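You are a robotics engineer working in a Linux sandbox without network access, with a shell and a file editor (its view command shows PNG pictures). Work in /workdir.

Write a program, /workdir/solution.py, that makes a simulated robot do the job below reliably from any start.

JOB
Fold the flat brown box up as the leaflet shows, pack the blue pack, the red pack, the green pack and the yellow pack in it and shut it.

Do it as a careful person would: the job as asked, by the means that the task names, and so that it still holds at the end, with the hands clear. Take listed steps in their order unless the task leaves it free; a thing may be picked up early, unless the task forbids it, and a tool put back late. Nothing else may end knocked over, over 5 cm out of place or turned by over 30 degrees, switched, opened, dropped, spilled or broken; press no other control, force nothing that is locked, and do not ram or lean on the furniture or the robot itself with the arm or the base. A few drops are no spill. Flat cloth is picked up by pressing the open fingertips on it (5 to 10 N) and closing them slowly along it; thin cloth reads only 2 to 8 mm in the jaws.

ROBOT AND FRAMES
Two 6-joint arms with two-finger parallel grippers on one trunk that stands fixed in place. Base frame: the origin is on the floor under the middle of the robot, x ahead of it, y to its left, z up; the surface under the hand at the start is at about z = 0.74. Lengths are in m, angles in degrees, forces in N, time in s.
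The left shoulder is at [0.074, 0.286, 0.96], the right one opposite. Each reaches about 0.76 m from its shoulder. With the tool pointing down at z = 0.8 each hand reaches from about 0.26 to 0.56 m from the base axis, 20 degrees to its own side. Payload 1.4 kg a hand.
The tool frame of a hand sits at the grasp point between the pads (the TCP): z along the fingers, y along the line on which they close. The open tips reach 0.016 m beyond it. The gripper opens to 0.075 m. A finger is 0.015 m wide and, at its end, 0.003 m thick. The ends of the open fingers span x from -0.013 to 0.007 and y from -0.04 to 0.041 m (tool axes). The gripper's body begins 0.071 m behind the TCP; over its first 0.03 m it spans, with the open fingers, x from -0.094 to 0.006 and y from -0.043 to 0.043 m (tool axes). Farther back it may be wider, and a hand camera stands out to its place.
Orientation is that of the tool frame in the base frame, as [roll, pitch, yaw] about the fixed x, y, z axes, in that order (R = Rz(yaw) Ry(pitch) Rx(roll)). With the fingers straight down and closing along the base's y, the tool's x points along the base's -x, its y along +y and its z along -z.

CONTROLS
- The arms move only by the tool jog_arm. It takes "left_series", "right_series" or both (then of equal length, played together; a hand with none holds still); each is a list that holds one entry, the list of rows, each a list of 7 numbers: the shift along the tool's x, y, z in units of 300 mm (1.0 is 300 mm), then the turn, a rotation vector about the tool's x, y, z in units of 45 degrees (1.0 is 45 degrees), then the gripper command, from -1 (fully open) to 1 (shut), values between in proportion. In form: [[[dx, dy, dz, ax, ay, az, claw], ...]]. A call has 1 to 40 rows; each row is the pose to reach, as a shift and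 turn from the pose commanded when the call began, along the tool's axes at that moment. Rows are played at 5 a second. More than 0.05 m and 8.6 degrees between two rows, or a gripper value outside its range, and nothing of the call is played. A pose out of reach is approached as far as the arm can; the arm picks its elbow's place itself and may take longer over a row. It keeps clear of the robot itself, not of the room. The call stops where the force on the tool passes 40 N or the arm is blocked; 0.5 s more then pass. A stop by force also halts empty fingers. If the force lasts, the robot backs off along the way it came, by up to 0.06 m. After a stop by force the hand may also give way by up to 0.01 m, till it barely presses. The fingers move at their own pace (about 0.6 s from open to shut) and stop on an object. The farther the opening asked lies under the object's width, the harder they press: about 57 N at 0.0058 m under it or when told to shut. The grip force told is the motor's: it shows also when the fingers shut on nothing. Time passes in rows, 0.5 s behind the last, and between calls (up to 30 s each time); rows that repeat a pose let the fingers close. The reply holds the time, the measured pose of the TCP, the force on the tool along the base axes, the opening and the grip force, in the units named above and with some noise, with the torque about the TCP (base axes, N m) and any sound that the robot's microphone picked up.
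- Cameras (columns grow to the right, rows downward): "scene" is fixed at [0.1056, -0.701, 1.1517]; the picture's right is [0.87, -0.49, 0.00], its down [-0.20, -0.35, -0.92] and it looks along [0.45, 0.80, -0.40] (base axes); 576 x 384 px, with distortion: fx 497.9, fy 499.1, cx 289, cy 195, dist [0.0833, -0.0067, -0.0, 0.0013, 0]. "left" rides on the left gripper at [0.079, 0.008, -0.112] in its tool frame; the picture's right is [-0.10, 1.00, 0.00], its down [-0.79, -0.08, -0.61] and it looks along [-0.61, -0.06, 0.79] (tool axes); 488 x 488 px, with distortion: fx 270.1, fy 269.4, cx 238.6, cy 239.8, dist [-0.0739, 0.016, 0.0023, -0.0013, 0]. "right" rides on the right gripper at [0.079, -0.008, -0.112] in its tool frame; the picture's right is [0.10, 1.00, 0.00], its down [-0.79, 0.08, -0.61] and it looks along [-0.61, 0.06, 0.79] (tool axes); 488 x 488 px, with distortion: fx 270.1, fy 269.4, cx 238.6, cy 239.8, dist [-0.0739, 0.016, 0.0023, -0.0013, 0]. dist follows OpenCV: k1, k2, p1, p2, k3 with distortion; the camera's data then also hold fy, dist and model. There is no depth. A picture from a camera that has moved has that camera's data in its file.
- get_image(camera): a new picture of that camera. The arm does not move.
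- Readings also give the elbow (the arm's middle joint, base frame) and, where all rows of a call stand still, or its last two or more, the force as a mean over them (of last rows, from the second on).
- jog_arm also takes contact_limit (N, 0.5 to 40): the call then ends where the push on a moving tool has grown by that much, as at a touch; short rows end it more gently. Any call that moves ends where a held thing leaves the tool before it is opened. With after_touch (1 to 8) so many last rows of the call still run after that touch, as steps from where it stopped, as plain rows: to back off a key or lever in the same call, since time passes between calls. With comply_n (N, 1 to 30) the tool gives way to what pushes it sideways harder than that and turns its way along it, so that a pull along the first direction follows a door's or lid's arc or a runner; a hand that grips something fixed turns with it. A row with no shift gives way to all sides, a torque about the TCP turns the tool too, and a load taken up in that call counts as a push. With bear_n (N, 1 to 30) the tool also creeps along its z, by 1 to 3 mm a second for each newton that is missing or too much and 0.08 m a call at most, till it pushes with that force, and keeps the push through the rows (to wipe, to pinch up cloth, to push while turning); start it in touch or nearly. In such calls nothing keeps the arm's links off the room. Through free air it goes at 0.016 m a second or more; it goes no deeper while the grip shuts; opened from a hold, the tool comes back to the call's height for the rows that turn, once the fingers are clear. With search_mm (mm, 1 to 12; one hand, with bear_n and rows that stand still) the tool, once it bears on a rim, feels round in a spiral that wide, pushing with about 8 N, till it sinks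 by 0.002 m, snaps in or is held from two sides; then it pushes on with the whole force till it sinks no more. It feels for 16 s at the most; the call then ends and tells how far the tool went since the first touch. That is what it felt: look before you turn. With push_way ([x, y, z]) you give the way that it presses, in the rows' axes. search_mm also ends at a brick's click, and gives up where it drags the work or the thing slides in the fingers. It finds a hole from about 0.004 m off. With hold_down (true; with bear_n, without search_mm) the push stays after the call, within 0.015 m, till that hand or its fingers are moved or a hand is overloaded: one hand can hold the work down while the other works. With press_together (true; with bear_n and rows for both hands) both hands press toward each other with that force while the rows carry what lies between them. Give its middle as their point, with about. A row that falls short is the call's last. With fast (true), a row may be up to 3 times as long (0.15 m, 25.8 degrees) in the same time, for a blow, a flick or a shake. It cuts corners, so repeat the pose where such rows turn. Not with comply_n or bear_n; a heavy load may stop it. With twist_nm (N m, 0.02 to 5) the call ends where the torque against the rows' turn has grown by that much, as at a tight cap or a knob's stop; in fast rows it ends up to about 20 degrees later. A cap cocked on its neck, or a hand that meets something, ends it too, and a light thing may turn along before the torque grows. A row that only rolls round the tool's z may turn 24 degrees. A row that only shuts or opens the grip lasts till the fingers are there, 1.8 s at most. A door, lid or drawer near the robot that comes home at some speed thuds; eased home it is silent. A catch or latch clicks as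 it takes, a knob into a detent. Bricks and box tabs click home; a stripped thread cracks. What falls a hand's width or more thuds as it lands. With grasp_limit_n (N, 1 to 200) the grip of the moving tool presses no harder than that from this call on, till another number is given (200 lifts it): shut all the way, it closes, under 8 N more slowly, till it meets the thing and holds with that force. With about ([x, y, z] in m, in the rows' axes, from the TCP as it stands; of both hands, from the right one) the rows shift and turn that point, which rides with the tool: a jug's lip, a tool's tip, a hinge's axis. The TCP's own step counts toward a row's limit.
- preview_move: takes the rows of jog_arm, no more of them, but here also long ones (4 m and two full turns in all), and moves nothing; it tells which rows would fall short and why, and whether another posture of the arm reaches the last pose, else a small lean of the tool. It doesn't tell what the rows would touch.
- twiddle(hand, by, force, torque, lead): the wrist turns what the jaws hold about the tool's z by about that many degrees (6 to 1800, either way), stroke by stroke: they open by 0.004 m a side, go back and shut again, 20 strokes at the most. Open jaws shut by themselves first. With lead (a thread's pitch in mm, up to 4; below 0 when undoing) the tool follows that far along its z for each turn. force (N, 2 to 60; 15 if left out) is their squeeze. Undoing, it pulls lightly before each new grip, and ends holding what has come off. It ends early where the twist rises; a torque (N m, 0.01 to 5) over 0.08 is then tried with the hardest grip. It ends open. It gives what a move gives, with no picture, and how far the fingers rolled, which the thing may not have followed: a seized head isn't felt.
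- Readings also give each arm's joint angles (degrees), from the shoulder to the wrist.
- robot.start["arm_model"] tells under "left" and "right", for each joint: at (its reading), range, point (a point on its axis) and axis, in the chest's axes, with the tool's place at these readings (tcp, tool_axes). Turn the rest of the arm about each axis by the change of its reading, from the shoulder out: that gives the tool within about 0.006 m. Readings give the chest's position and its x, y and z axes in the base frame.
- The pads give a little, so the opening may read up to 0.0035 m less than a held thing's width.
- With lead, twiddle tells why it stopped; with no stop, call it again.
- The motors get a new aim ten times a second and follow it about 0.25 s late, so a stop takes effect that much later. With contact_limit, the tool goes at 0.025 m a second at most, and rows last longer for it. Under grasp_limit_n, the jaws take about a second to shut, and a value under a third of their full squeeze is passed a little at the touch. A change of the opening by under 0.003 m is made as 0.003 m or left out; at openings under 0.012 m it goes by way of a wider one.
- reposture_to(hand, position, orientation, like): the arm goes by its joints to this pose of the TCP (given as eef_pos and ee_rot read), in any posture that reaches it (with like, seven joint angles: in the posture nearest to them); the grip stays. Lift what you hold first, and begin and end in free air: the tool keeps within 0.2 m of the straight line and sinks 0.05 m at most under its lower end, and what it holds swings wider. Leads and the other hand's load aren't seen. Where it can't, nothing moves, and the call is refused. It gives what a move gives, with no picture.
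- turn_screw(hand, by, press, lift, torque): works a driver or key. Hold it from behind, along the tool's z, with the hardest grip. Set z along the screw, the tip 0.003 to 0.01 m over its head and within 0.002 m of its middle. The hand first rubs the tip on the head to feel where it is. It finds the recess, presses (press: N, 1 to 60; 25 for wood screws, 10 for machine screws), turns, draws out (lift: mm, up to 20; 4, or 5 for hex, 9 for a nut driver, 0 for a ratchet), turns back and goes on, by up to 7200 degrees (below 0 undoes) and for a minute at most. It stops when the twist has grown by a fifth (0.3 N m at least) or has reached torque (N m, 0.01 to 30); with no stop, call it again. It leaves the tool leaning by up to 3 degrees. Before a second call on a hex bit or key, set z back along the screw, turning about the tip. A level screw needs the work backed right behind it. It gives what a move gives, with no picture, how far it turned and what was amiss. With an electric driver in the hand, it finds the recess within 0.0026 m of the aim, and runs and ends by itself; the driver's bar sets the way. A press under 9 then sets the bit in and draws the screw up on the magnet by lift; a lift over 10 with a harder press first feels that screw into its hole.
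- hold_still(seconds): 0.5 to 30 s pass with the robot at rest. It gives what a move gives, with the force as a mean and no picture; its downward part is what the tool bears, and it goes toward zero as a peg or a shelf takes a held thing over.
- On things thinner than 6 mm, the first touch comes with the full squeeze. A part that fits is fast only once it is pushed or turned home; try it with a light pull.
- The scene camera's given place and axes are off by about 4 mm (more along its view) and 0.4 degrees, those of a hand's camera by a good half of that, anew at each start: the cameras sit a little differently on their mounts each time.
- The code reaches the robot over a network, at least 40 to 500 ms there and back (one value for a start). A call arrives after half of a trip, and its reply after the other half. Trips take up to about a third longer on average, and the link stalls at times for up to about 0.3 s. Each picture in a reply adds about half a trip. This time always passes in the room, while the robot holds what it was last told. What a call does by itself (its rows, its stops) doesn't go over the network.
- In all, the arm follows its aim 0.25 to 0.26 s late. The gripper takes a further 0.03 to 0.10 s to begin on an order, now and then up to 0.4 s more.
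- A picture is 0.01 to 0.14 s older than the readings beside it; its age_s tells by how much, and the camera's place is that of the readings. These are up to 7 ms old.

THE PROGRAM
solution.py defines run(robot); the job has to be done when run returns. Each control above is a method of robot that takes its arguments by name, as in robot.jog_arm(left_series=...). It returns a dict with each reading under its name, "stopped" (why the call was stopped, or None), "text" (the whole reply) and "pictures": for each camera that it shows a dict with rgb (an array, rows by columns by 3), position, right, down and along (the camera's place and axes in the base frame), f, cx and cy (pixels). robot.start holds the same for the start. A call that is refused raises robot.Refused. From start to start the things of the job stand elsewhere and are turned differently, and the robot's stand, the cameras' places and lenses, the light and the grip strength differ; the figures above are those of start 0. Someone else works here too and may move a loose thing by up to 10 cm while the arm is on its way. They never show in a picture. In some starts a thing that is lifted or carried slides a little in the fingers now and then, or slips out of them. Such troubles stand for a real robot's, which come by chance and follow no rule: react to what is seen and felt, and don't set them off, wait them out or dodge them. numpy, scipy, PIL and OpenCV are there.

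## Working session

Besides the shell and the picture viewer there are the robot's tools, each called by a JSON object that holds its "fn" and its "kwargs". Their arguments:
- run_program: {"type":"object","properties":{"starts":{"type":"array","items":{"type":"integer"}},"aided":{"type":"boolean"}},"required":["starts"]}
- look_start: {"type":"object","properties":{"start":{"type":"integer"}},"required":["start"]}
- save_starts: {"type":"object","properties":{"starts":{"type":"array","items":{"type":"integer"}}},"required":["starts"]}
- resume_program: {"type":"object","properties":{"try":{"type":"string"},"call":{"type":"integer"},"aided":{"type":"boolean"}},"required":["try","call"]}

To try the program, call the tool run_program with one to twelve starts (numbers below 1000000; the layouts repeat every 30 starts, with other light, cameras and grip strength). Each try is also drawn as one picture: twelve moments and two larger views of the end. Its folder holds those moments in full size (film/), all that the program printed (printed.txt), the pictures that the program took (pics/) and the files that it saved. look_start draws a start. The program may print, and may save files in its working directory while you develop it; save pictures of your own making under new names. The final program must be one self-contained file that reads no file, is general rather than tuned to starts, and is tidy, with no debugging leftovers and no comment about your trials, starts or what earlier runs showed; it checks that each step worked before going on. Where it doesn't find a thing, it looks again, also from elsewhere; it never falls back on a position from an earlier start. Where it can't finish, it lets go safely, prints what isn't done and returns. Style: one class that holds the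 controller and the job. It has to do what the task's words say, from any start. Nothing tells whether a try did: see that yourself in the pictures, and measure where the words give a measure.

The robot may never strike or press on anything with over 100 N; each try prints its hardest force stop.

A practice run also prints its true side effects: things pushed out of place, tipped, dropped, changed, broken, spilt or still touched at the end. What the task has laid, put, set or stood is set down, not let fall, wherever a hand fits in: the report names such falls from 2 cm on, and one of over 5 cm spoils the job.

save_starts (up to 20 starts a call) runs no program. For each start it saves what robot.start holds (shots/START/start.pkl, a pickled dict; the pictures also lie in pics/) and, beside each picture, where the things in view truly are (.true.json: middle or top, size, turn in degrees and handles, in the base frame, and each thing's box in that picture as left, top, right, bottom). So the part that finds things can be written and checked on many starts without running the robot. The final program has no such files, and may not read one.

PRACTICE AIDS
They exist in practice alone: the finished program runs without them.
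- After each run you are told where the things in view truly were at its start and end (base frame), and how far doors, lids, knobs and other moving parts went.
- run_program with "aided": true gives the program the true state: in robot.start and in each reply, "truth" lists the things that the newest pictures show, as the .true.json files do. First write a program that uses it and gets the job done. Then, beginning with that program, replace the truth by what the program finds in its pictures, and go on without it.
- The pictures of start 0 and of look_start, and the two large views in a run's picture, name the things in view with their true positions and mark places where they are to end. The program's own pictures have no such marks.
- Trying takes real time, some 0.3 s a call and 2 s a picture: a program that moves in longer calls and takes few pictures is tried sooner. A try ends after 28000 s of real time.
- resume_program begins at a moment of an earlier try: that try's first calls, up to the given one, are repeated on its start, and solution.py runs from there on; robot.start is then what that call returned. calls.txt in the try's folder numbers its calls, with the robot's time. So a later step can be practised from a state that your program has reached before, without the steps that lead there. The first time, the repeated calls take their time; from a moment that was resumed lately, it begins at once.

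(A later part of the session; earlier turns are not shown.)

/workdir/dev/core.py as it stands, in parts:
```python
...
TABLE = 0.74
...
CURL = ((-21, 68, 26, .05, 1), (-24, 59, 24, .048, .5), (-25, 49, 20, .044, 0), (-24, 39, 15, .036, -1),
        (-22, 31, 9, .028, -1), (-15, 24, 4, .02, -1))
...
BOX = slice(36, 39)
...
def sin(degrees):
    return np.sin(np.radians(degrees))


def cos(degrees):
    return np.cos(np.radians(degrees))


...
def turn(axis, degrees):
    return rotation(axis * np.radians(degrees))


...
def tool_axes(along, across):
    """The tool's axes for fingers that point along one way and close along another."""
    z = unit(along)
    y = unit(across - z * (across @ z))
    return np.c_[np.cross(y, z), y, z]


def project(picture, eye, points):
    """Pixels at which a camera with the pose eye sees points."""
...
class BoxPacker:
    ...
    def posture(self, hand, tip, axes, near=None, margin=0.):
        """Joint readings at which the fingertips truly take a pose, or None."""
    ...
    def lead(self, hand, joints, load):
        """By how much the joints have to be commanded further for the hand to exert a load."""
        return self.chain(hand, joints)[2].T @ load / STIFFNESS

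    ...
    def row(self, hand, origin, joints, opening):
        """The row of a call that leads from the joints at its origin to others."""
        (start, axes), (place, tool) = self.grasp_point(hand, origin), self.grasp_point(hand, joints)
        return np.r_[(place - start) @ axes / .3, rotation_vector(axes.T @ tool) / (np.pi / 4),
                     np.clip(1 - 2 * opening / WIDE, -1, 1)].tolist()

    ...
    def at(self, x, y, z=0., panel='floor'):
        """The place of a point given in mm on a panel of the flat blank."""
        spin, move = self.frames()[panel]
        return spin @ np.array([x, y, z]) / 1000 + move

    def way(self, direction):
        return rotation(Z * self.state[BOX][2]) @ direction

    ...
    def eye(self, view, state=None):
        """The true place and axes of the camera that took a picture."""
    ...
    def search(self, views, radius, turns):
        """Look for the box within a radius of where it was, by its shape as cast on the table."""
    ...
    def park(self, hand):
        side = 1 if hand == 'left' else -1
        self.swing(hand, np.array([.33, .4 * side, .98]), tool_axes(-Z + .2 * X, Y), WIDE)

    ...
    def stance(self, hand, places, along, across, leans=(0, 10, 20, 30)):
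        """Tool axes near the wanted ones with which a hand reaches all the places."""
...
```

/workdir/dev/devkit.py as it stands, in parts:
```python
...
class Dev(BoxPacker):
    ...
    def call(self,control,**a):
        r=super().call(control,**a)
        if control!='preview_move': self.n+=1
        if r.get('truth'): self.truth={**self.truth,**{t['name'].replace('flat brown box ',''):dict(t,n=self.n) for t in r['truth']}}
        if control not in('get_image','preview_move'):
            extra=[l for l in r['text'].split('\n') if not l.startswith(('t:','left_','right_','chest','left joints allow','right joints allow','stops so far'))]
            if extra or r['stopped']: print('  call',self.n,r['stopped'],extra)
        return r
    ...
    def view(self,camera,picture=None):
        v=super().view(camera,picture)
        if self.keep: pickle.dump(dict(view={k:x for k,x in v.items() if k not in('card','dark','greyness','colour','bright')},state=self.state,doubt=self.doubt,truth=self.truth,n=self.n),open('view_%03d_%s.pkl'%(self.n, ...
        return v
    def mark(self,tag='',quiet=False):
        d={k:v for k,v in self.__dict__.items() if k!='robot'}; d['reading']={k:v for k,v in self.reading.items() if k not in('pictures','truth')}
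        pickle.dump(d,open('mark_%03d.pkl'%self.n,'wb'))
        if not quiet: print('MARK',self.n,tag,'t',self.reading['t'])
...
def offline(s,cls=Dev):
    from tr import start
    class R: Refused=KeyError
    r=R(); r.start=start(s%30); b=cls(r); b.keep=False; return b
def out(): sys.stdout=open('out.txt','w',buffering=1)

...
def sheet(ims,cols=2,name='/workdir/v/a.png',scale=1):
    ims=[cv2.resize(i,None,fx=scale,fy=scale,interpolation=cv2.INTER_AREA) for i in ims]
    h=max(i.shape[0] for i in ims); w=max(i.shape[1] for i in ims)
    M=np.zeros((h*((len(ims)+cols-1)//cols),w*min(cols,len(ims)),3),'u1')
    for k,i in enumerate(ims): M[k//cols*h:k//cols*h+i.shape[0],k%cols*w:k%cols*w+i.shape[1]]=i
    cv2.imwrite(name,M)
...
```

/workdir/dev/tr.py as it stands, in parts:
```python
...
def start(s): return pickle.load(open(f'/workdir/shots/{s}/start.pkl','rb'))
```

```bash
cd /workdir; ./t 081_start26 'DONE clear' 62 150 '^ est|^roll'
```

```text
MARK 221 DONE clear the table t 511.5
===== lock the front wall
gripped 224 l tip [92.9 -0.5 18.5] err [0. 0. 0.] F [-0. -0. 1.] w 2.2 N 57.6
slid 225 l tip [95.5 -1. 19.9] err [0. 0. 0.] F [-2. -0. -0.] w 2.3 N 32.2
 228 true 0.417 0.291 -2 LFE 78 LBE 86 LS 84 RBE 87 RFE 74 RS 80
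top 231 l tip [-21.5 -128. 13.9] err [0.5 -6.5 -5.3] F [-3. -6. 29.] w 50.3 N 8.1
 232 true 0.418 0.293 -2 LFE 78 LBE 86 LS 84 RBE 87 IW 43 WT 11 RFE 74 RS 80
 235 true 0.418 0.294 -2 LFE 78 LBE 86 LS 84 RBE 87 IW 19 WT 6 RFE 74 RS 80
gripped 238 l tip [-101.7 0.7 17.1] err [0. 0. 0.] F [-0. -0. 0.] w 2.2 N 57.3
slid 239 l tip [-79.6 -115.1 19.4] err [0. 0. 0.] F [-2. 0. 0.] w 2.3 N 31.9
 242 true 0.429 0.182 -1 LFE 78 LBE 86 LS 84 RBE 87 IW 19 WT 6 RFE 74 RS 80
MARK 253 before roll t 574.6
pinned 255 l tip [-16. 24.3 3.2] err [-4. -0.7 -3.8] F [-4. 2. 27.] w 40.7 N 0.0
down 257 r tip [-58.7 -184.7 3.8] err [0. 0. 0.] F [-1. -1. 1.] w 2.5 N 0.1
lifted 258 r tip [-53.5 -78. 69. ] err [2.5 4.5 5. ] F [-1. -3. 2.] w 49.7 N 0.1
 259 true 0.427 0.183 -1 LFE 84 LBE 86 LS 77 RBE 87 IW 39 FW 72 WT 17 RFE 84 RS 74
 call 266 None ["right hand out of reach, approached as far as the arm can: row 1 (row 1: the arm would meet the robot's body; short by 0.016 m and 2.
 TROUBLE 266 a move was cut short: out of reach
 275 true 0.431 0.228 -8 LFE 79 LBE 86 LS 79 RBE 87 IW 26 FW 52 WT 15 RFE 79 RS 78
gripped 278 l tip [-101.9 -0.3 16.6] err [0. 0. 0.] F [0. 0. 0.] w 9.7 N 0.0
 TROUBLE 278 the left side is not in the fingers
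 281 true 0.427 0.228 -8 LFE 82 LBE 86 LS 84 RBE 87 IW 26 FW 51 WT 15 RFE 78 RS 78
gripped 284 l tip [97.6 0.3 20. ] err [0. 0. 0.] F [-1. -0. 1.] w 10.2 N 0.0
 TROUBLE 284 the right side is not in the fingers
 287 true 0.423 0.229 -9 LFE 82 LBE 86 LS 84 RBE 87 IW 26 FW 50 WT 15 RFE 79 RS 80
gripped 290 l tip [-102.6 0.2 17.3] err [0. 0. 0.] F [-0. -0. 1.] w 10.4 N 0.0
 TROUBLE 290 the left side is not in the fingers
 293 true 0.418 0.229 -9 LFE 82 LBE 86 LS 84 RBE 87 IW 26 FW 50 WT 15 RFE 78 RS 80
gripped 296 l tip [-101.6 1.5 16.7] err [0. 0. 0.] F [0. 0. 1.] w 10.2 N 0.0
 TROUBLE 296 the left side is not in the fingers
 299 true 0.411 0.230 -10 LFE 82 LBE 86 LS 84 RBE 87 IW 26 FW 49 WT 15 RFE 78 RS 80
gripped 302 l tip [-103.8 0.5 16.1] err [0. 0. 0.] F [0. -0. 1.] w 9.6 N 0.0
 TROUBLE 302 the left side is not in the fingers
 305 true 0.404 0.231 -10 LFE 82 LBE 86 LS 84 RBE 87 IW 26 FW 49 WT 15 RFE 78 RS 79
gripped 308 l tip [-102.6 1. 16.8] err [0. 0. 0.] F [0. -0. 0.] w 10.4 N 0.0
 TROUBLE 308 the left side is not in the fingers
 311 true 0.397 0.231 -10 LFE 82 LBE 86 LS 84 RBE 87 IW 26 FW 49 WT 15 RFE 78 RS 79
gripped 314 l tip [-102.2 2.1 15.9] err [0. 0. 0.] F [0. -0. 1.] w 2.2 N 53.9
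slid 315 l tip [-59.1 -58.8 19.8] err [0. 0. 0.] F [-1. 1. 1.] w 2.3 N 31.7
 318 true 0.424 0.181 -1 LFE 82 LBE 86 LS 84 RBE 87 IW 26 FW 49 WT 15 RFE 78 RS 79
Interrupted, as the box is not to be seen.
 call 330 None ['heard: thud']
 TROUBLE 331 the left hand cannot look at [0.137 0.327 0.74 ]
 call 333 None ["left hand out of reach, approached as far as the arm can: row 1 (row 1: the arm would meet the robot's body; short by 0.015 m and 3.0
 TROUBLE 333 a move was cut short: out of reach
Interrupted, as the left hand cannot look at [0.137 0.327 0.74 ].
 TROUBLE 339 the left hand cannot look at [0.137 0.327 0.74 ]
Not done: lock the front wall, fold the wings and the flap, raise the back wall, pack the blue pack, pack the red pack, pack the green pack, pack the 
 343 true 0.224 0.097 125 148 
```

```bash
cd /workdir; ls runs/081_start26/ | tr '\n' ' ' | tail -c 900; echo; sed -n '/^ *318/,$p' runs/081_start26/calls.txt | cut -c1-150 | head -30; ./t 081_start26 'lifted' 14 200
```

```text
.pkl view_176_scene.pkl view_181_left.pkl view_182_scene.pkl view_188_left.pkl view_189_scene.pkl view_194_left.pkl view_195_scene.pkl view_201_left.pkl view_202_scene.pkl view_208_left.pkl view_209_scene.pkl view_212_right.pkl view_214_right.pkl view_220_right.pkl view_227_left.pkl view_228_scene.pkl view_234_left.pkl view_235_scene.pkl view_241_left.pkl view_242_scene.pkl view_245_right.pkl view_247_right.pkl view_249_right.pkl view_251_right.pkl view_252_scene.pkl view_274_left.pkl view_275_scene.pkl view_280_left.pkl view_281_scene.pkl view_286_left.pkl view_287_scene.pkl view_292_left.pkl view_293_scene.pkl view_298_left.pkl view_299_scene.pkl view_304_left.pkl view_305_scene.pkl view_310_left.pkl view_311_scene.pkl view_317_left.pkl view_318_scene.pkl view_321_right.pkl view_323_right.pkl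 view_325_right.pkl view_327_right.pkl view_328_scene.pkl view_335_left.pkl view_336_scene.pkl 
318 694.1 s get_image
319 697.5 s jog_arm
320 701.9 s jog_arm
321 702.1 s get_image
322 704.4 s jog_arm
323 704.6 s get_image
324 707.9 s jog_arm
325 708.1 s get_image
326 710.4 s jog_arm
327 710.7 s get_image
328 711.1 s get_image
329 715.1 s jog_arm
330 717.8 s jog_arm
331 722.1 s jog_arm
332 725.1 s jog_arm
333 726.0 s jog_arm
334 728.7 s jog_arm
335 728.9 s get_image
336 729.2 s get_image
337 730.7 s reposture_to
338 733.2 s jog_arm
339 734.1 s jog_arm
340 735.1 s jog_arm
341 736.0 s jog_arm
342 736.2 s get_image
343 736.5 s get_image
lifted 258 r tip [-53.5 -78. 69. ] err [2.5 4.5 5. ] F [-1. -3. 2.] w 49.7 N 0.1
 259 true 0.427 0.183 -1 LFE 84 LBE 86 LS 77 RBE 87 IW 39 FW 72 WT 17 RFE 84 RS 74
roll 6 260 r tip [-55.6 -77.4 54.3] err [0.4 -2. -2.8] F [-1. -3. 6.] w 49.8 N 0.7
roll 5 261 r tip [-55.8 -71. 52. ] err [0.2 0.9 2.8] F [-0. -2. 7.] w 46.9 N 0.7
roll 6 262 r tip [-56.8 -64.5 49.2] err [-0.8 5.2 7.7] F [-2. -3. 9.] w 44.1 N 1.2
roll 8 263 r tip [-57.7 -64.8 46.9] err [-1.7 6.9 5.4] F [-1. 1. 11.] w 44.3 N 2.1
roll 10 264 r tip [-58.3 -65.8 46.5] err [-2.3 7.9 5.1] F [0. 2. 11.] w 44.4 N 2.2
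roll 11 265 r tip [-59.5 -65.7 46. ] err [-3.5 1.7 11.6] F [-4. -4. 19.] w 36.2 N 1.3
 call 266 None ["right hand out of reach, approached as far as the arm can: row 1 (row 1: the arm would meet the robot's body; short by 0.016 m and 2.0 degrees)"]
 TROUBLE 266 a move was cut short: out of reach
 275 true 0.431 0.228 -8 LFE 79 LBE 86 LS 79 RBE 87 IW 26 FW 52 WT 15 RFE 79 RS 78
 est [0.95 0.92] [0.434 0.234] -7 FW 54 WT 22 IW 38 LS 80 LFE 76 LBE 85 RS 79 RFE 79 RBE 86
gripped 278 l tip [-101.9 -0.3 16.6] err [0. 0. 0.] F [0. 0. 0.] w 9.7 N 0.0
 TROUBLE 278 the left side is not in the fingers
```

View /workdir/runs/081_start26/film.png

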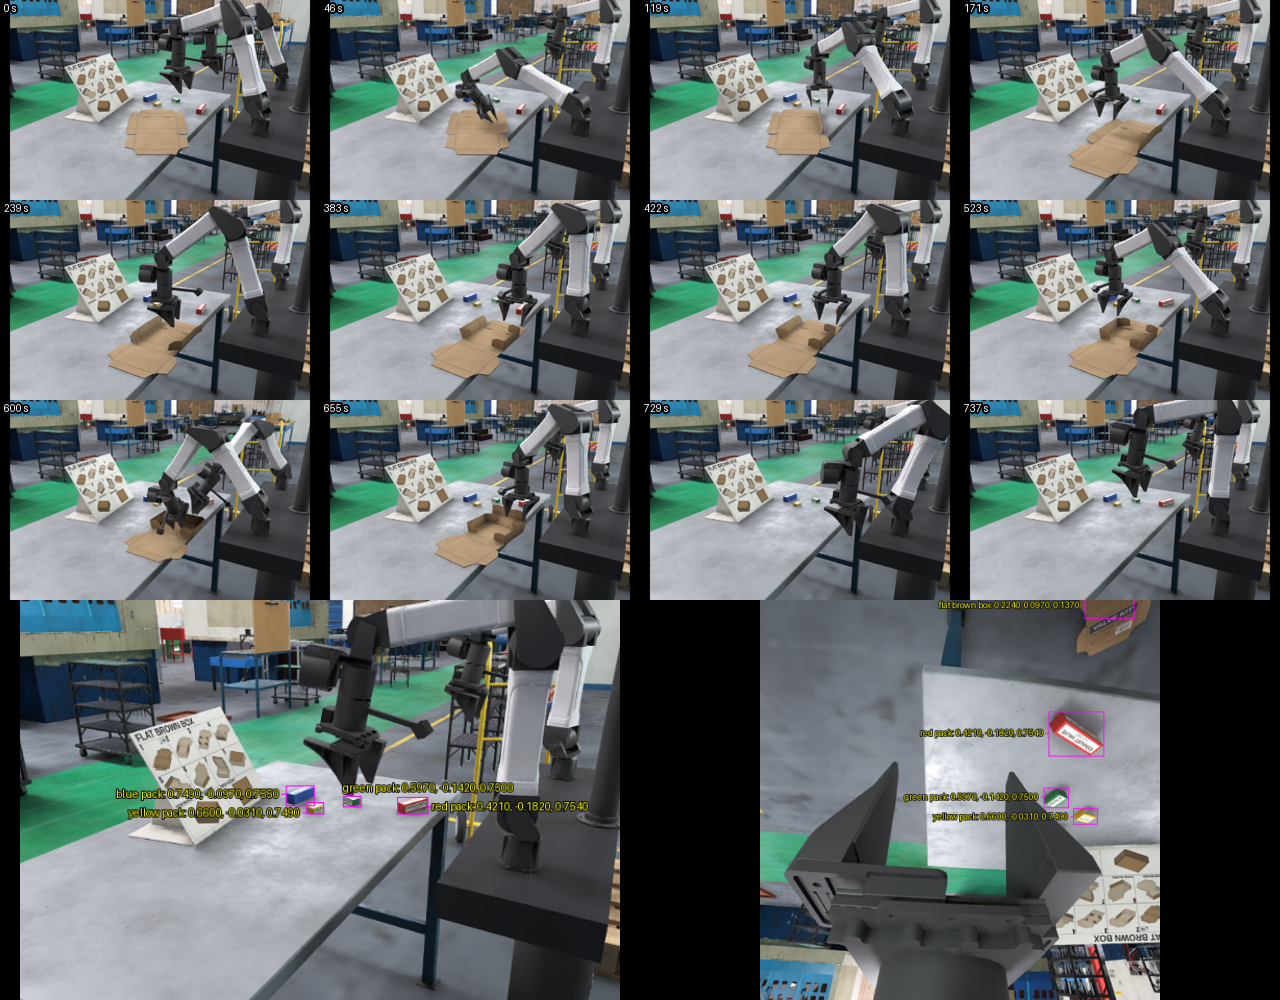

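```bash
cd /workdir/dev; python3 - <<'EOF'
from devkit import *
ims=[pickle.load(open('/workdir/runs/081_start26/view_%d_right.pkl'%n,'rb'))['view']['rgb'][...,::-1] for n in (321,323,325,327)]
sheet(ims,4,scale=.6)
EOF
cd ..; ./t 081_start12 'before roll' 48 130 '^ est'
```

```text
MARK 223 before roll t 513.3
pinned 225 l tip [-17.7 24.4 3.1] err [-5.7 -0.6 -3.9] F [-3. 1. 25.] w 39.5 N 0.0
down 227 r tip [-54.6 -182.5 5.5] err [0. 0. 0.] F [-0. -2. 1.] w 2.0 N 0.1
lifted 228 r tip [-49.8 -83.7 63.9] err [6.2 -1.3 -0.2] F [-1. -2. 3.] w 49.7 N 0.0
 229 true 0.432 0.195 0 IW 34 WT 11 LFE 91 FW 90 LBE 86 RFE 92 LS 79 RS 75 RBE 86
roll 6 230 r tip [-50.1 -79.2 57.5] err [5.9 -3.7 0.4] F [-1. -4. 7.] w 49.9 N 1.1
roll 6 231 r tip [-49.4 -75.1 52.6] err [6.6 -3.2 3.4] F [-1. -4. 8.] w 47.0 N 0.3
roll 7 232 r tip [-49.3 -73.4 49.5] err [6.7 -3.7 8. ] F [-3. -5. 11.] w 44.2 N 0.2
roll 10 233 r tip [-51. -73.2 46.7] err [5. -1.5 5.2] F [-0. -2. 12.] w 44.3 N 1.2
roll 11 234 r tip [-50.6 -74.9 45.1] err [5.4 -1.2 3.7] F [0. -0. 12.] w 44.4 N 1.9
roll 12 235 r tip [-49.8 -72.5 46.2] err [6.2 -5.1 11.8] F [-3. -6. 19.] w 36.5 N 0.0
roll 15 236 r tip [-50.3 -74. 43.2] err [5.7 -4.7 8.8] F [-0. -2. 19.] w 36.7 N 1.7
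roll 15 237 r tip [-50.6 -76.4 38.3] err [5.4 -5. 4. ] F [1. 1. 14.] w 36.8 N 2.0
roll 15 239 r tip [-47.6 -66.1 31.6] err [8.4 -0.2 2.8] F [-2. -1. 4.] w 28.1 N 3.5
roll 15 240 r tip [-50.3 -71.7 27.1] err [5.7 -2.7 3.8] F [-0. -0. 16.] w 21.1 N 9.2
squeezed 241 r tip [-49.4 -74. 23.6] err [6.6 -2.5 4.6] F [-0. -2. 5.] w 8.3 N 38.2
 242 true 0.432 0.195 0 IW 122 WT 56 LFE 90 FW 91 LBE 86 RFE 90 LS 88 RS 88 RBE 86
MARK 242 squeezed t 550.8
chosen 8 55 244 l tip [70.5 59.6 108.2] err [-4. -0.8 0. ] F [-3. -0. 0.] w 39.8 N 0.1
 246 true 0.432 0.195 0 IW 121 WT 58 LFE 90 FW 91 LBE 86 RFE 90 LS 88 RS 88 RBE 86
press 247 l tip [52.8 -69.6 46.2] err [-2.2 3.4 -4.8] F [-1. -0. 21.] w 17.5 N 0.1
 TROUBLE 248 a move was cut short: stopped in row 2 (right hand): the force on the tool passed its limit at 40 N
 255 true 0.396 0.188 1 IW 71 WT 36 LFE 84 FW 52 LBE 86 RFE 80 LS 86 RS 80 RBE 85
gripped 258 l tip [90.7 1.6 14.5] err [0. 0. 0.] F [-0. -0. 1.] w 2.4 N 31.0
slid 259 l tip [91.4 1.4 15.2] err [0. 0. 0.] F [1. -0. 0.] w 2.3 N 30.3
 262 true 0.395 0.188 1 IW 71 WT 36 LFE 84 FW 50 LBE 86 RFE 79 LS 86 RS 80 RBE 85
gripped 265 l tip [-104.1 4. 14.2] err [0. 0. 0.] F [0. 0. 1.] w 2.4 N 36.5
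slid 266 l tip [-66.9 6.6 16.8] err [0. 0. 0.] F [1. -1. 0.] w 2.3 N 31.3
 269 true 0.426 0.188 0 IW 71 WT 36 LFE 84 FW 50 LBE 86 RFE 79 LS 86 RS 80 RBE 85
MARK 280 before roll t 624.0
pinned 282 l tip [-19.3 24.9 2.5] err [-7.3 -0.1 -4.5] F [-4. 1. 28.] w 40.6 N 0.0
lifted 284 r tip [-57.9 -43.5 59.5] err [-1.9 -0.1 1.3] F [-1. -6. 0.] w 75.0 N 1.7
 285 true 0.420 0.228 1 IW 64 WT 31 LFE 90 FW 87 LBE 86 RFE 97 LS 80 RS 80 RBE 85
roll 6 286 r tip [-60.3 -62. 40.9] err [-4.3 -3.7 -10.1] F [2. 1. 4.] w 40.4 N 2.3
roll 3 287 r tip [-58.8 -64.6 43.1] err [-2.8 5.1 1.6] F [-1. -1. 3.] w 44.5 N 0.7
roll 3 288 r tip [-58.7 -66.8 31.1] err [-2.7 0.6 -3.2] F [-0. 0. 3.] w 36.8 N 1.5
roll 3 289 r tip [-58.4 -64.6 26.4] err [-2.4 1.2 -2.4] F [-1. -1. 3.] w 28.3 N 1.2
roll 3 291 r tip [-57.2 -67.1 24.7] err [-1.2 1.9 1.4] F [-1. -2. 3.] w 18.8 N 2.5
squeezed 292 r tip [-58.7 -70.5 21.5] err [-2.7 1. 2.5] F [-2. -3. 6.] w 8.4 N 37.9
 293 true 0.420 0.228 1 IW 120 WT 60 LFE 90 FW 91 LBE 86 RFE 90 LS 88 RS 88 RBE 85
MARK 293 squeezed t 649.6
chosen 8 55 295 l tip [69.4 59.6 106.3] err [-3.7 -1. 0. ] F [-2. -1. -1.] w 41.0 N 0.0
 297 true 0.420 0.229 1 IW 120 WT 60 LFE 90 FW 91 LBE 86 RFE 90 LS 88 RS 88 RBE 85
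press 298 l tip [52.1 -72.3 46.6] err [-2.9 0.7 -4.4] F [-1. -2. 20.] w 18.0 N 0.1
 call 300 None ['heard: click, click']
eased 300 r tip [-65.6 -75.6 6.3] err [-6.6 -0.8 -12.7] F [0. -0. 11.] w 8.8 N 33.1
press 19 301 l tip [50.4 -70.7 43.2] err [-4.6 2.3 -7.8] F [-1. -2. 23.] w 17.8 N 0.1
 308 true 0.417 0.226 3 IW 101 WT 78 LFE 90 FW 90 LBE 86 RFE 90 LS 89 RS 89 RBE 85
```

View /workdir/v/a.png

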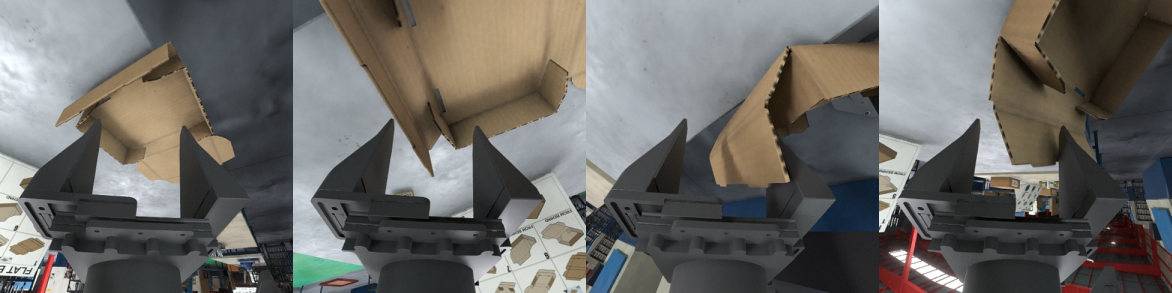

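```bash
cd /workdir; grep -n "self.pin(" dev/core_074.py; ./t 081_start3 'fold the sides' 70 140 '^ est|^closed|^slid' ; ./t 081_start1 'fold the sides' 6 150 '^ est'
```

```text
1060:                self.pin('left', -52, 10, self.way(Y), 22)
1117:                self.pin('right', -30, 10, self.way(-Y), 18, 42)
===== fold the sides up
 TROUBLE 23 a move was cut short: stopped in row 19 (left hand): the force on the tool passed its limit at 40 N
 26 true 0.466 0.147 -1 
top 28 l tip [-86.1 6.2 0.4] err [9.5 6.2 -19.6] F [-4. -1. 27.] w 8.8 N 0.1
 29 true 0.463 0.147 -2 
 32 true 0.463 0.147 -2 
top 34 l tip [-110.3 8. 12.4] err [-14.7 8. -7.7] F [-7. -1. 30.] w 44.5 N 8.6
 35 true 0.460 0.147 -2 LS 44
 38 true 0.461 0.147 -2 LS 18
top 40 l tip [-104.3 7.5 11.5] err [-10.7 7.5 -8.6] F [-6. -0. 31.] w 44.0 N 10.0
 41 true 0.459 0.147 -2 LS 69
 44 true 0.459 0.147 -2 LS 35
top 46 l tip [-83.5 6.4 2.2] err [4.4 6.4 -17.9] F [-5. -1. 27.] w 12.0 N 8.3
 47 true 0.457 0.147 -2 LFE -5 LBE -5 LS 139
 50 true 0.457 0.147 -2 LS 70
flat 53 l tip [-66.1 8.9 3.2] err [-9.5 8.9 -4.3] F [-3. 0. 26.] w 27.8 N 6.2
flat 54 l tip [-69.4 8.9 2.5] err [-12.5 8.9 -3.3] F [-3. 0. 26.] w 27.5 N 4.4
 57 true 0.457 0.147 -2 LFE -8 LBE -8 LS 84
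gripped 60 l tip [-103.5 4.6 13.5] err [0. 0. 0.] F [-0. 0. 1.] w 2.2 N 57.8
 64 true 0.419 0.298 0 LFE -8 LBE -8 LS 84
top 76 l tip [73. 0.3 -0.8] err [-22.6 0.3 -20. ] F [5. 0. 21.] w 22.0 N 0.0
 77 true 0.420 0.298 0 LBE -8 LS 84 RS 9
 80 true 0.421 0.298 0 LFE -8 LBE -8 LS 84 RS 9
top 82 l tip [83.4 -0.6 5.4] err [-11.7 -0.6 -13.8] F [7. 0. 19.] w 43.0 N 3.2
 83 true 0.398 0.300 -2 LS 83 RS 49
 86 true 0.398 0.300 -1 LFE -8 LBE -8 LS 83 RS 28
top 88 l tip [67.8 -1.6 -0. ] err [-22.7 -1.6 -19.2] F [7. 0. 19.] w 20.8 N 0.1
 89 true 0.398 0.300 -1 LBE -8 LS 83 RS 135
 92 true 0.395 0.299 -1 LFE -8 LBE -8 LS 83 RS 67
flat 95 l tip [52.4 1.8 -2.9] err [-4.6 1.8 -9.5] F [0. -1. 24.] w 26.7 N 4.3
flat 96 l tip [58. 1.9 -4.4] err [0.6 1.9 -9.2] F [0. -1. 24.] w 26.7 N 4.4
 99 true 0.380 0.300 -3 LFE -8 LBE -8 LS 83 RS 80
MARK 99 DONE fold the sides up t 213.5
===== fold the ears in
gripped 102 l tip [-108.9 3.7 15.8] err [0. 0. 0.] F [-0. -0. 1.] w 4.0 N 0.4
 106 true 0.426 0.298 0 LFE -8 LBE -8 LS 84 RS 80
swept 109 l tip [-58.1 104.4 0.1] err [-7.7 5.4 -5.3] F [1. -1. 18.] w 26.7 N 0.1
 113 true 0.425 0.299 0 LFE -8 LBE 39 LS 79 RS 80
swept 117 l tip [-60.7 53.9 0.9] err [-4.3 2.4 -5.8] F [3. -3. 17.] w 58.7 N 0.1
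 121 true 0.423 0.301 0 LFE -8 LBE 94 LS 69 RS 80
swept 124 l tip [72.7 106.9 -0.2] err [21.7 7.6 -5.5] F [-1. -1. 21.] w 24.5 N 0.0
 128 true 0.420 0.299 0 LFE -8 LBE 94 LS 69 RS 78 RBE 27
swept 131 l tip [42. 105.4 -0.5] err [-10.2 5.5 -5.8] F [-3. -1. 21.] w 24.3 N 0.0
 135 true 0.420 0.300 -1 LFE -8 LBE 94 LS 69 RS 72 RBE 26
gripped 138 l tip [94.3 7.2 18.1] err [0. 0. 0.] F [1. 0. 0.] w 9.7 N 0.0
 TROUBLE 138 the right side is not in the fingers
 141 true 0.413 0.300 -1 LFE -8 LBE 93 LS 69 RS 81 RBE 26
swept 144 l tip [41.1 105.1 -0.3] err [-10.1 5.7 -5.6] F [-3. -1. 22.] w 27.2 N 0.1
 148 true 0.415 0.301 -1 LFE -8 LBE 93 LS 69 RS 77 RBE 40
swept 152 l tip [59. 64.5 0.9] err [2.6 13. -5.8] F [-2. 0. 21.] w 58.7 N 0.0
 156 true 0.410 0.297 -3 LFE -8 LBE 93 LS 69 RS 64 RBE 83
swept 159 l tip [41.7 52.9 0.3] err [-14.7 1.4 -6.4] F [-3. -1. 21.] w 59.0 N 0.1
 163 true 0.412 0.297 -3 LFE -8 LBE 93 LS 69 RS 64 RBE 83
swept 166 l tip [38.9 51.5 0. ] err [-17.5 -0. -6.7] F [-3. -1. 21.] w 58.7 N 0.1
 170 true 0.416 0.298 -3 LFE -8 LBE 93 LS 69 RS 64 RBE 82
Interrupted, as the right back ear does not stay folded in.
gripped 178 l tip [-102.5 3. 15.1] err [0. 0. 0.] F [-0. 0. 1.] w 4.3 N 0.1
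 182 true 0.427 0.300 -1 LFE -8 LBE 93 LS 84 RS 64 RBE 82
swept 185 l tip [42.5 53.6 -0. ] err [-13.9 2.1 -6.7] F [-3. -1. 21.] w 58.5 N 0.0
 189 true 0.430 0.300 -1 LFE -8 LBE 93 LS 84 RS 64 RBE 84
swept 192 l tip [39.7 52.9 -0.3] err [-16.7 1.4 -7. ] F [-2. -0. 22.] w 58.5 N 0.1
 196 true 0.434 0.301 -2 LFE -8 LBE 93 LS 84 RS 64 RBE 80
swept 199 l tip [43.5 52.5 0.2] err [-12.8 1. -6.5] F [-3. -1. 21.] w 59.0 N 0.1
 203 true 0.436 0.302 -2 LFE -8 LBE 93 LS 84 RS 64 RBE 84
swept 206 l tip [44.2 53.4 0. ] err [-12.2 1.9 -6.7] F [-3. -1. 21.] w 58.7 N 0.1
 210 true 0.438 0.303 -2 LFE -8 LBE 93 LS 84 RS 64 RBE 84
swept 213 l tip [43.3 54. -0. ] err [-13. 2.4 -6.7] F [-3. -1. 22.] w 58.5 N 0.1
 217 true 0.441 0.303 -3 LFE -8 LBE 93 LS 84 RS 64 RBE 84
swept 220 l tip [38.5 53. -0.5] err [-17.9 1.5 -7.2] F [-3. -1. 21.] w 59.0 N 0.0
 224 true 0.444 0.304 -3 LFE -8 LBE 93 LS 84 RS 64 RBE 82
===== fold the sides up
 TROUBLE 23 a move was cut short: stopped in row 13 (left hand): the force on the tool passed its limit at 40 N
 26 true 0.413 0.143 153 
top 28 l tip [100.4 3.7 17.7] err [4.8 3.7 -2.4] F [-6. 2. 31.] w 52.4 N 10.5
 29 true 0.412 0.144 153 RS 53
 32 true 0.412 0.144 153 RS 24
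```

```bash
cd /workdir; for d in runs/075_* runs/081_*; do echo -n "$(basename $d): "; grep -h "^swept" $d/out.txt | sed -e 's/[][]/ /g' | awk '{printf "%s%s(%d,%d) ", ($5>0?"F":"N"), ($6>0?"b":"f"), $9, $10}' | cut -c1-170; echo; done; for d in runs/075_* runs/081_*; do echo -n "$(basename $d): "; grep -h "^flat" $d/out.txt | sed -e 's/[][]/ /g' | awk '{printf "%d:(%d,%d) ", $5, $9, $10}' | cut -c1-170; echo; done
```

```text
075_start12: Nb(-4,1) Nb(0,2) Fb(-5,2) Fb(-8,0) Nf(-4,2) Nf(-1,1) Ff(-5,-1) Ff(-8,1) Nb(-1,4) 

075_start17: Nb(-2,0) Nb(1,0) Fb(-9,0) Fb(12,10) Nf(-1,-1) Nf(1,1) Ff(-8,-3) Ff(-10,-4) Ff(3,-4) Ff(-8,-2) Ff(-4,-3) Ff(-5,-3) Ff(-4,-4) Ff(-4,-3) Ff(-5,-2) Ff(-6,-4) Ff(18,-3) Ff(-8,

075_start2: Nb(-6,0) Nb(-4,0) Fb(-10,2) Fb(-11,0) Fb(-9,1) Nf(-4,1) Nf(-6,2) Ff(-8,-1) Ff(-9,0) 

075_start27: Nb(-4,0) Nb(0,0) Fb(-5,2) Fb(-10,0) Fb(-9,0) Nf(-4,-1) Nf(0,-3) Ff(-7,-3) Ff(-10,1) 

075_start5: Nb(-3,1) Nb(-2,-1) Fb(-9,0) Fb(5,9) Nf(-3,0) Nf(0,1) Ff(-10,-2) Ff(-2,-2) 

075_start9: Nb(-3,1) Nb(-1,-1) Fb(-4,3) Fb(-8,-1) Nf(-10,0) Nf(-2,2) Ff(-7,-4) Ff(-7,0) 

081_start1: 
081_start12: Nb(-4,1) Nb(0,1) Fb(-8,1) Fb(-10,-2) Nf(-4,1) Nf(0,1) Ff(-8,-2) Ff(-10,1) 

081_start17: Nb(0,2) Nb(3,0) Fb(-10,0) Fb(-8,0) Fb(-9,0) Nf(1,0) Nf(3,1) Ff(-4,-2) Ff(-7,0) Nb(7,2) 

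081_start23: Nb(-2,0) Nb(1,-1) Fb(-7,1) Fb(-7,0) Nf(-3,-1) Nf(2,1) Ff(6,-3) Ff(-7,-3) Ff(1,-3) 

081_start26: Nb(-2,2) Nb(2,2) Fb(-7,1) Fb(2,6) Nf(-1,-2) Nf(1,0) Ff(-7,-1) Ff(-9,0) 

081_start3: Nb(-7,5) Nb(-4,2) Fb(21,7) Fb(-10,5) Fb(-10,5) Fb(2,13) Fb(-14,1) Fb(-17,0) Fb(-13,2) Fb(-16,1) Fb(-12,1) Fb(-12,1) Fb(-13,2) Fb(-17,1) 

075_start12: -62:(-5,3) -62:(-5,2) 54:(-2,1) 61:(4,0) 34:(-22,-1) 34:(-22,-1) 35:(-21,-1) 

075_start17: -61:(-4,2) -61:(-3,2) 58:(0,1) 64:(7,1) 

075_start2: -64:(-8,6) -65:(-8,5) 55:(-1,1) 60:(3,1) 38:(-17,-1) 38:(-17,-1) 40:(-16,-1) 

075_start27: -66:(-10,-3) -68:(-11,-4) 57:(1,-3) 65:(8,-3) -58:(-2,-1) -59:(-3,-1) -59:(-2,-1) 46:(-10,-4) 47:(-9,-4) 48:(-8,-4) 

075_start5: -58:(-2,1) -59:(-2,1) 58:(0,1) 63:(5,0) -52:(3,2) -52:(4,2) -52:(3,2) 51:(-5,-1) 52:(-4,-1) 53:(-3,-3) 

075_start9: -68:(-10,6) -73:(-15,6) 53:(-2,-2) 60:(3,-2) -56:(0,1) -57:(0,2) -58:(-1,1) 45:(-11,-2) 46:(-10,-2) 47:(-8,-2) 

081_start1: 61:(4,4) 61:(4,4) 

081_start12: -62:(-5,3) -63:(-6,2) 55:(-3,1) 62:(2,1) -55:(1,0) -55:(0,1) -56:(0,1) 35:(-21,-1) 35:(-21,-2) 36:(-19,-3) 

081_start17: -59:(-3,2) -59:(-2,3) 59:(1,2) 65:(7,1) -52:(3,-1) -52:(3,-1) -53:(3,-1) 49:(-7,-1) 50:(-6,-1) 51:(-5,-1) 

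081_start23: 61:(5,-5) 61:(4,-4) -61:(-4,1) -61:(-4,1) -56:(0,0) -57:(0,0) -57:(-1,1) 37:(-19,-4) 37:(-18,-4) 38:(-18,-4) 

081_start26: -63:(-6,4) -68:(-11,4) 58:(1,0) 64:(7,0) 

081_start3: -66:(-9,8) -69:(-12,8) 52:(-4,1) 58:(0,1) 
```

```bash
cd /workdir; cat > solution.py <<'EOF'
import sys; sys.path.insert(0,'/workdir/dev')
from devkit import *
def run(robot):
    out(); b=Dev(robot)
    b.park('left'); b.park('right')
    def cmd(h,tip,axes,load):
        j=b.posture(h,tip,axes)
        return j+b.lead(h,j,np.r_[load,0,0,0][:6])
    def wp(out,up,tilt,width,push=0.,press=0.,place=-56):
        outward=b.way(-Y); across=cos(tilt)*outward-sin(tilt)*Z
        axes=turn(across,np.interp(tilt,(10,40),(35,20)))@tool_axes(-sin(tilt)*outward-cos(tilt)*Z,-across)
        force=-push*outward-press*Z
        return b.at(place,-74-out,up)+across*width/2,axes,np.r_[force,np.cross(-across*width/2,force)]
    def ok(r,w,l=None):
        a={'right_series':[[b.row('right',b.sent['right'],cmd('right',r[0]+Z*.1-Y*.1,r[1],np.zeros(6)),w),b.row('right',b.sent['right'],cmd('right',*r),w)]]}
        if l: a['left_series']=[[b.row('left',b.sent['left'],cmd('left',l[0]+Z*.1+Y*.1,l[1],np.zeros(3)),.04),b.row('left',b.sent['left'],cmd('left',*l),.04)]]
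        t=b.call('preview_move',**a)['text']
        m=re.search(r'short by ([\d.]+)',t)
        return ('%2.0f'%(float(m[1])*1e3) if m else 'XX') if 'fall short' in t else ' .'
    for bx in (.39,.41,.43):
        b.state[BOX]=bx,.183,0
        print('box',bx,'no left',[ok(wp(*c,p),c[3]) for c in CURL[2:] for p in (15,20)])
        for px,py,lean in ((-12,25,40),(-12,35,40),(-12,45,40),(15,25,40),(40,25,40),(15,35,40),(-12,25,50),(-52,25,40)):
            spot=b.at(px,py,7); way=b.way(Y)
            axes=b.stance('left',[spot+Z*.07,spot],-cos(lean)*Z-sin(lean)*way,[np.cross(way,Z)])
            print('  pin',px,py,lean,' '.join(ok(wp(*c,p),c[3],(spot,axes,24*(.06*X-Z))) for c in CURL for p in (8,15,20)))
EOF
```

```text
(no output)
```

{"fn": "run_program", "kwargs": {"starts": [26], "aided": true}}

```text
start 26: the program crashed; ended at 31 s after 118 calls; force stops 0; side effects: none; picture: runs/082_start26/film.png
truly, at the start (base frame, m): flat brown box middle [0.54, 0.18, 0.741], turned 30.0 degrees; blue pack middle [0.749, -0.097, 0.755], turned 84.0 degrees; flat brown box inside top [0.539, 0.182, 0.743], turned 30.0 degrees; red pack middle [0.411, -0.072, 0.754], turned -83.0 degrees; green pack middle [0.597, -0.142, 0.75], turned 157.0 degrees; yellow pack middle [0.66, -0.031, 0.749], turned -105.0 degrees; flat brown box left back ear middle [0.389, 0.205, 0.741], turned to 0.0 degrees (shut 90.0, open 0.0); flat brown box left lid wing middle [0.351, 0.293, 0.741], turned to 0.0 degrees (shut 90.0, open 0.0); flat brown box left side middle [0.436, 0.121, 0.741], turned to 0.0 degrees (shut 90.0, open 0.0); flat brown box back wall middle [0.492, 0.265, 0.741], turned to -0.0 degrees (shut 90.0, open 0.0); flat brown box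 lid middle [0.447, 0.344, 0.741], turned to -0.0 degrees (shut 90.0, open 0.0); flat brown box lid flap middle [0.404, 0.42, 0.741], turned to 0.0 degrees (shut 90.0, open 0.0); flat brown box left front ear middle [0.486, 0.035, 0.741], turned to -0.0 degrees (shut 90.0, open 0.0); flat brown box right back ear middle [0.596, 0.323, 0.741], turned to 0.0 degrees (shut 90.0, open 0.0); flat brown box front wall middle [0.588, 0.096, 0.741], turned to -0.0 degrees (shut 90.0, open 0.0); flat brown box right lid wing middle [0.54, 0.4, 0.741], turned to 0.0 degrees (shut 90.0, open 0.0)
truly, at the end (base frame, m): flat brown box middle [0.54, 0.18, 0.741], turned 30.0 degrees; blue pack middle [0.749, -0.097, 0.755], turned 84.0 degrees; flat brown box inside top [0.539, 0.182, 0.743], turned 30.0 degrees; red pack middle [0.411, -0.072, 0.754], turned -83.0 degrees; green pack middle [0.597, -0.142, 0.75], turned 157.0 degrees; yellow pack middle [0.66, -0.031, 0.749], turned -105.0 degrees; flat brown box lid flap middle [0.404, 0.42, 0.741], turned to 0.0 degrees (shut 90.0, open 0.0); flat brown box left lid wing middle [0.351, 0.293, 0.741], turned to 0.0 degrees (shut 90.0, open 0.0); flat brown box lid middle [0.447, 0.344, 0.741], turned to -0.0 degrees (shut 90.0, open 0.0); flat brown box left back ear middle [0.389, 0.205, 0.741], turned to 0.0 degrees (shut 90.0, open 0.0); flat brown box right lid wing middle [0.54, 0.4, 0.741], turned to 0.0 degrees (shut 90.0, open 0.0); flat brown box back wall middle [0.492, 0.265, 0.741], turned to -0.0 degrees (shut 90.0, open 0.0); flat brown box right back ear middle [0.596, 0.323, 0.741], turned to 0.0 degrees (shut 90.0, open 0.0); flat brown box left side middle [0.436, 0.121, 0.741], turned to 0.0 degrees (shut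 90.0, open 0.0); flat brown box right side middle [0.644, 0.239, 0.741], turned to 0.0 degrees (shut 90.0, open 0.0)
truly, parts that move: flat brown box left back ear turns from 90 (shut) to 0 (open) degrees: 0 at the start, 0 to 0 on the way, 0 at the end; flat brown box left lid wing turns from 90 (shut) to 0 (open) degrees: 0 at the start, 0 to 0 on the way, 0 at the end; flat brown box left side turns from 90 (shut) to 0 (open) degrees: 0 at the start, 0 to 0 on the way, 0 at the end; flat brown box back wall turns from 90 (shut) to 0 (open) degrees: -0 at the start, -0 to -0 on the way, -0 at the end; flat brown box lid turns from 90 (shut) to 0 (open) degrees: -0 at the start, -0 to -0 on the way, -0 at the end; flat brown box lid flap turns from 90 (shut) to 0 (open) degrees: 0 at the start, 0 to 0 on the way, 0 at the end; flat brown box left front ear turns from 90 (shut) to 0 (open) degrees: -0 at the start, -0 to -0 on the way, -0 at the end; flat brown box right back ear turns from 90 (shut) to 0 (open) degrees: 0 at the start, 0 to 0 on the way, 0 at the end
Traceback (most recent call last):
  File "solution.py", line 26, in run
    print('  pin',px,py,lean,' '.join(ok(wp(*c,p),c[3],(spot,axes,24*(.06*X-Z))) for c in CURL for p in (8,15,20)))
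                             ~~~~~~~~^^^^^^^^^^^^^^^^^^^^^^^^^^^^^^^^^^^^^^^^^^^^^^^^^^^^^^^^^^^^^^^^^^^^^^^^^^^^^
  File "solution.py", line 26, in <genexpr>
    print('  pin',px,py,lean,' '.join(ok(wp(*c,p),c[3],(spot,axes,24*(.06*X-Z))) for c in CURL for p in (8,15,20)))
                                      ~~^^^^^^^^^^^^^^^^^^^^^^^^^^^^^^^^^^^^^^^^
  File "solution.py", line 16, in ok
    if l: a['left_series']=[[b.row('left',b.sent['left'],cmd('left',l[0]+Z*.1+Y*.1,l[1],np.zeros(3)),.04),b.row('left',b.sent['left'],cmd('left',*l),.04)]]
                                                         ~~~^^^^^^^^^^^^^^^^^^^^^^^^^^^^^^^^^^^^^^^^
  File "solution.py", line 8, in cmd
    return j+b.lead(h,j,np.r_[load,0,0,0][:6])
             ~~~~~~^^^^^^^^^^^^^^^^^^^^^^^^^^^
  File "/workdir/dev/core.py", line 316, in lead
    return self.chain(hand, joints)[2].T @ load / STIFFNESS
           ~~~~~~~~~~^^^^^^^^^^^^^^
  File "/workdir/dev/core.py", line 220, in chain
    for point, axis, angle in zip(arm['points'], arm['axes'], joints - arm['zero']):
                                                              ~~~~~~~^~~~~~~~~~~~~
TypeError: unsupported operand type(s) for -: 'NoneType' and 'float'
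```

```bash
cd /workdir; cat runs/082_start26/out.txt; tail -5 runs/082_start26/printed.txt
```

```text
box 0.39 no left ['72', '89', '85', '101', '96', '111', '98', '113']
  pin -12 25 40 17 49 67 31 60 78 46 70 87 61 84 99 73 94 109 77 98 111
  pin -12 35 40 17 49 67 31 60 78 46 70 87 61 84 99 73 94 109 77 98 111
  pin -12 45 40 17 49 67 31 60 78 46 70 87 61 84 99 73 94 109 77 98 111
  pin 15 25 40 17 49 67 31 60 78 46 70 87 61 84 99 73 94 109 77 98 111
  pin 40 25 40 17 49 67 31 60 78 46 70 87 61 84 99 73 94 109 77 98 111
  pin 15 35 40 17 49 67 31 60 78 46 70 87 61 84 99 73 94 109 77 98 111
           ~~~~~~~~~~^^^^^^^^^^^^^^
  File "/workdir/dev/core.py", line 220, in chain
    for point, axis, angle in zip(arm['points'], arm['axes'], joints - arm['zero']):
                                                              ~~~~~~~^~~~~~~~~~~~~
TypeError: unsupported operand type(s) for -: 'NoneType' and 'float'
```

```bash
cd /workdir/dev; cat tr.py | head -30; python3 - <<'EOF'
import json,glob
for s in range(30):
    T={}
    for f in glob.glob('/workdir/shots/%d/pics/*.true.json'%s):
        d=json.load(open(f)); d=d if isinstance(d,list) else d.get('things',d)
        for t in d: T[t['name']]=t
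    b=T.get('flat brown box'); 
    print(s,b and (b['centre'][:2],b['yaw']),[ (k,T[k]['centre']) for k in T if 'box' not in k and 'pack' not in k], end=' | ' if s%2==0 else '\n')
EOF
```

```text
import json, numpy as np, pickle
def truth(s):
    d={}
    for c in ['scene','left','right']:
        for t in json.load(open(f'/workdir/shots/{s}/pics/000_{c}.true.json'))['things']:
            d.setdefault(t['name'],t)
    return d
def start(s): return pickle.load(open(f'/workdir/shots/{s}/start.pkl','rb'))
0 ([0.477, 0.073], 33.0) [] | 1 ([0.413, 0.143], 153.0) []
2 ([0.476, 0.093], -10.0) [] | 3 ([0.463, 0.147], -2.0) []
4 ([0.49, 0.014], 0.0) [] | 5 ([0.481, 0.143], 23.0) []
6 ([0.376, 0.165], -12.0) [] | 7 ([0.496, 0.138], 12.0) []
8 ([0.431, 0.177], -7.0) [] | 9 ([0.475, 0.093], 9.0) []
10 ([0.412, 0.234], -18.0) [] | 11 ([0.495, 0.164], -13.0) []
12 ([0.434, 0.06], -6.0) [] | 13 ([0.476, 0.086], -19.0) []
14 ([0.405, 0.094], -2.0) [] | 15 ([0.418, 0.19], 30.0) []
16 ([0.441, 0.141], 46.0) [] | 17 ([0.441, 0.08], 10.0) []
18 ([0.534, 0.173], 43.0) [] | 19 ([0.394, 0.084], 19.0) []
20 ([0.465, 0.172], -16.0) [] | 21 ([0.527, 0.224], 21.0) []
22 ([0.453, 0.222], -10.0) [] | 23 ([0.496, 0.146], -172.0) []
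24 ([0.481, -0.014], 3.0) [] | 25 ([0.472, 0.164], -21.0) []
26 ([0.54, 0.18], 30.0) [] | 27 ([0.514, 0.248], -11.0) []
28 ([0.43, 0.207], 3.0) [] | 29 ([0.453, 0.057], -30.0) []
```

```bash
cd /workdir/dev; cat > p23.py <<'EOF'
from devkit import *
import sys
ims=[]
for s in map(int,sys.argv[1].split(',')):
    b=offline(s); v=b.view('scene',b.robot.start['pictures']['scene'])
    xs=np.arange(.95,.15,-.0025); ys=np.arange(.65,-.15,-.0025)
    G=np.stack([*np.meshgrid(xs,ys,indexing='ij'),np.full((len(xs),len(ys)),TABLE)],-1)
    px=project(v,b.eye(v),G).astype('f4')
    im=cv2.remap(v['rgb'][...,::-1].copy(),px[...,0],px[...,1],cv2.INTER_LINEAR)
    for x in (.3,.4,.5,.6,.7): r=int((.95-x)/.0025); cv2.line(im,(0,r),(400,r),(0,0,255) if x==.6 else (255,0,0),1)
    for y in (0,.2,.4): c=int((.65-y)/.0025); cv2.line(im,(c,0),(c,400),(0,160,0),1)
    cv2.putText(im,str(s),(5,20),0,.7,(0,255,255),2); ims.append(im)
sheet(ims,4)
EOF
python3 p23.py 1,6,10,14,15,19,12,8
```

```text
(no output)
```

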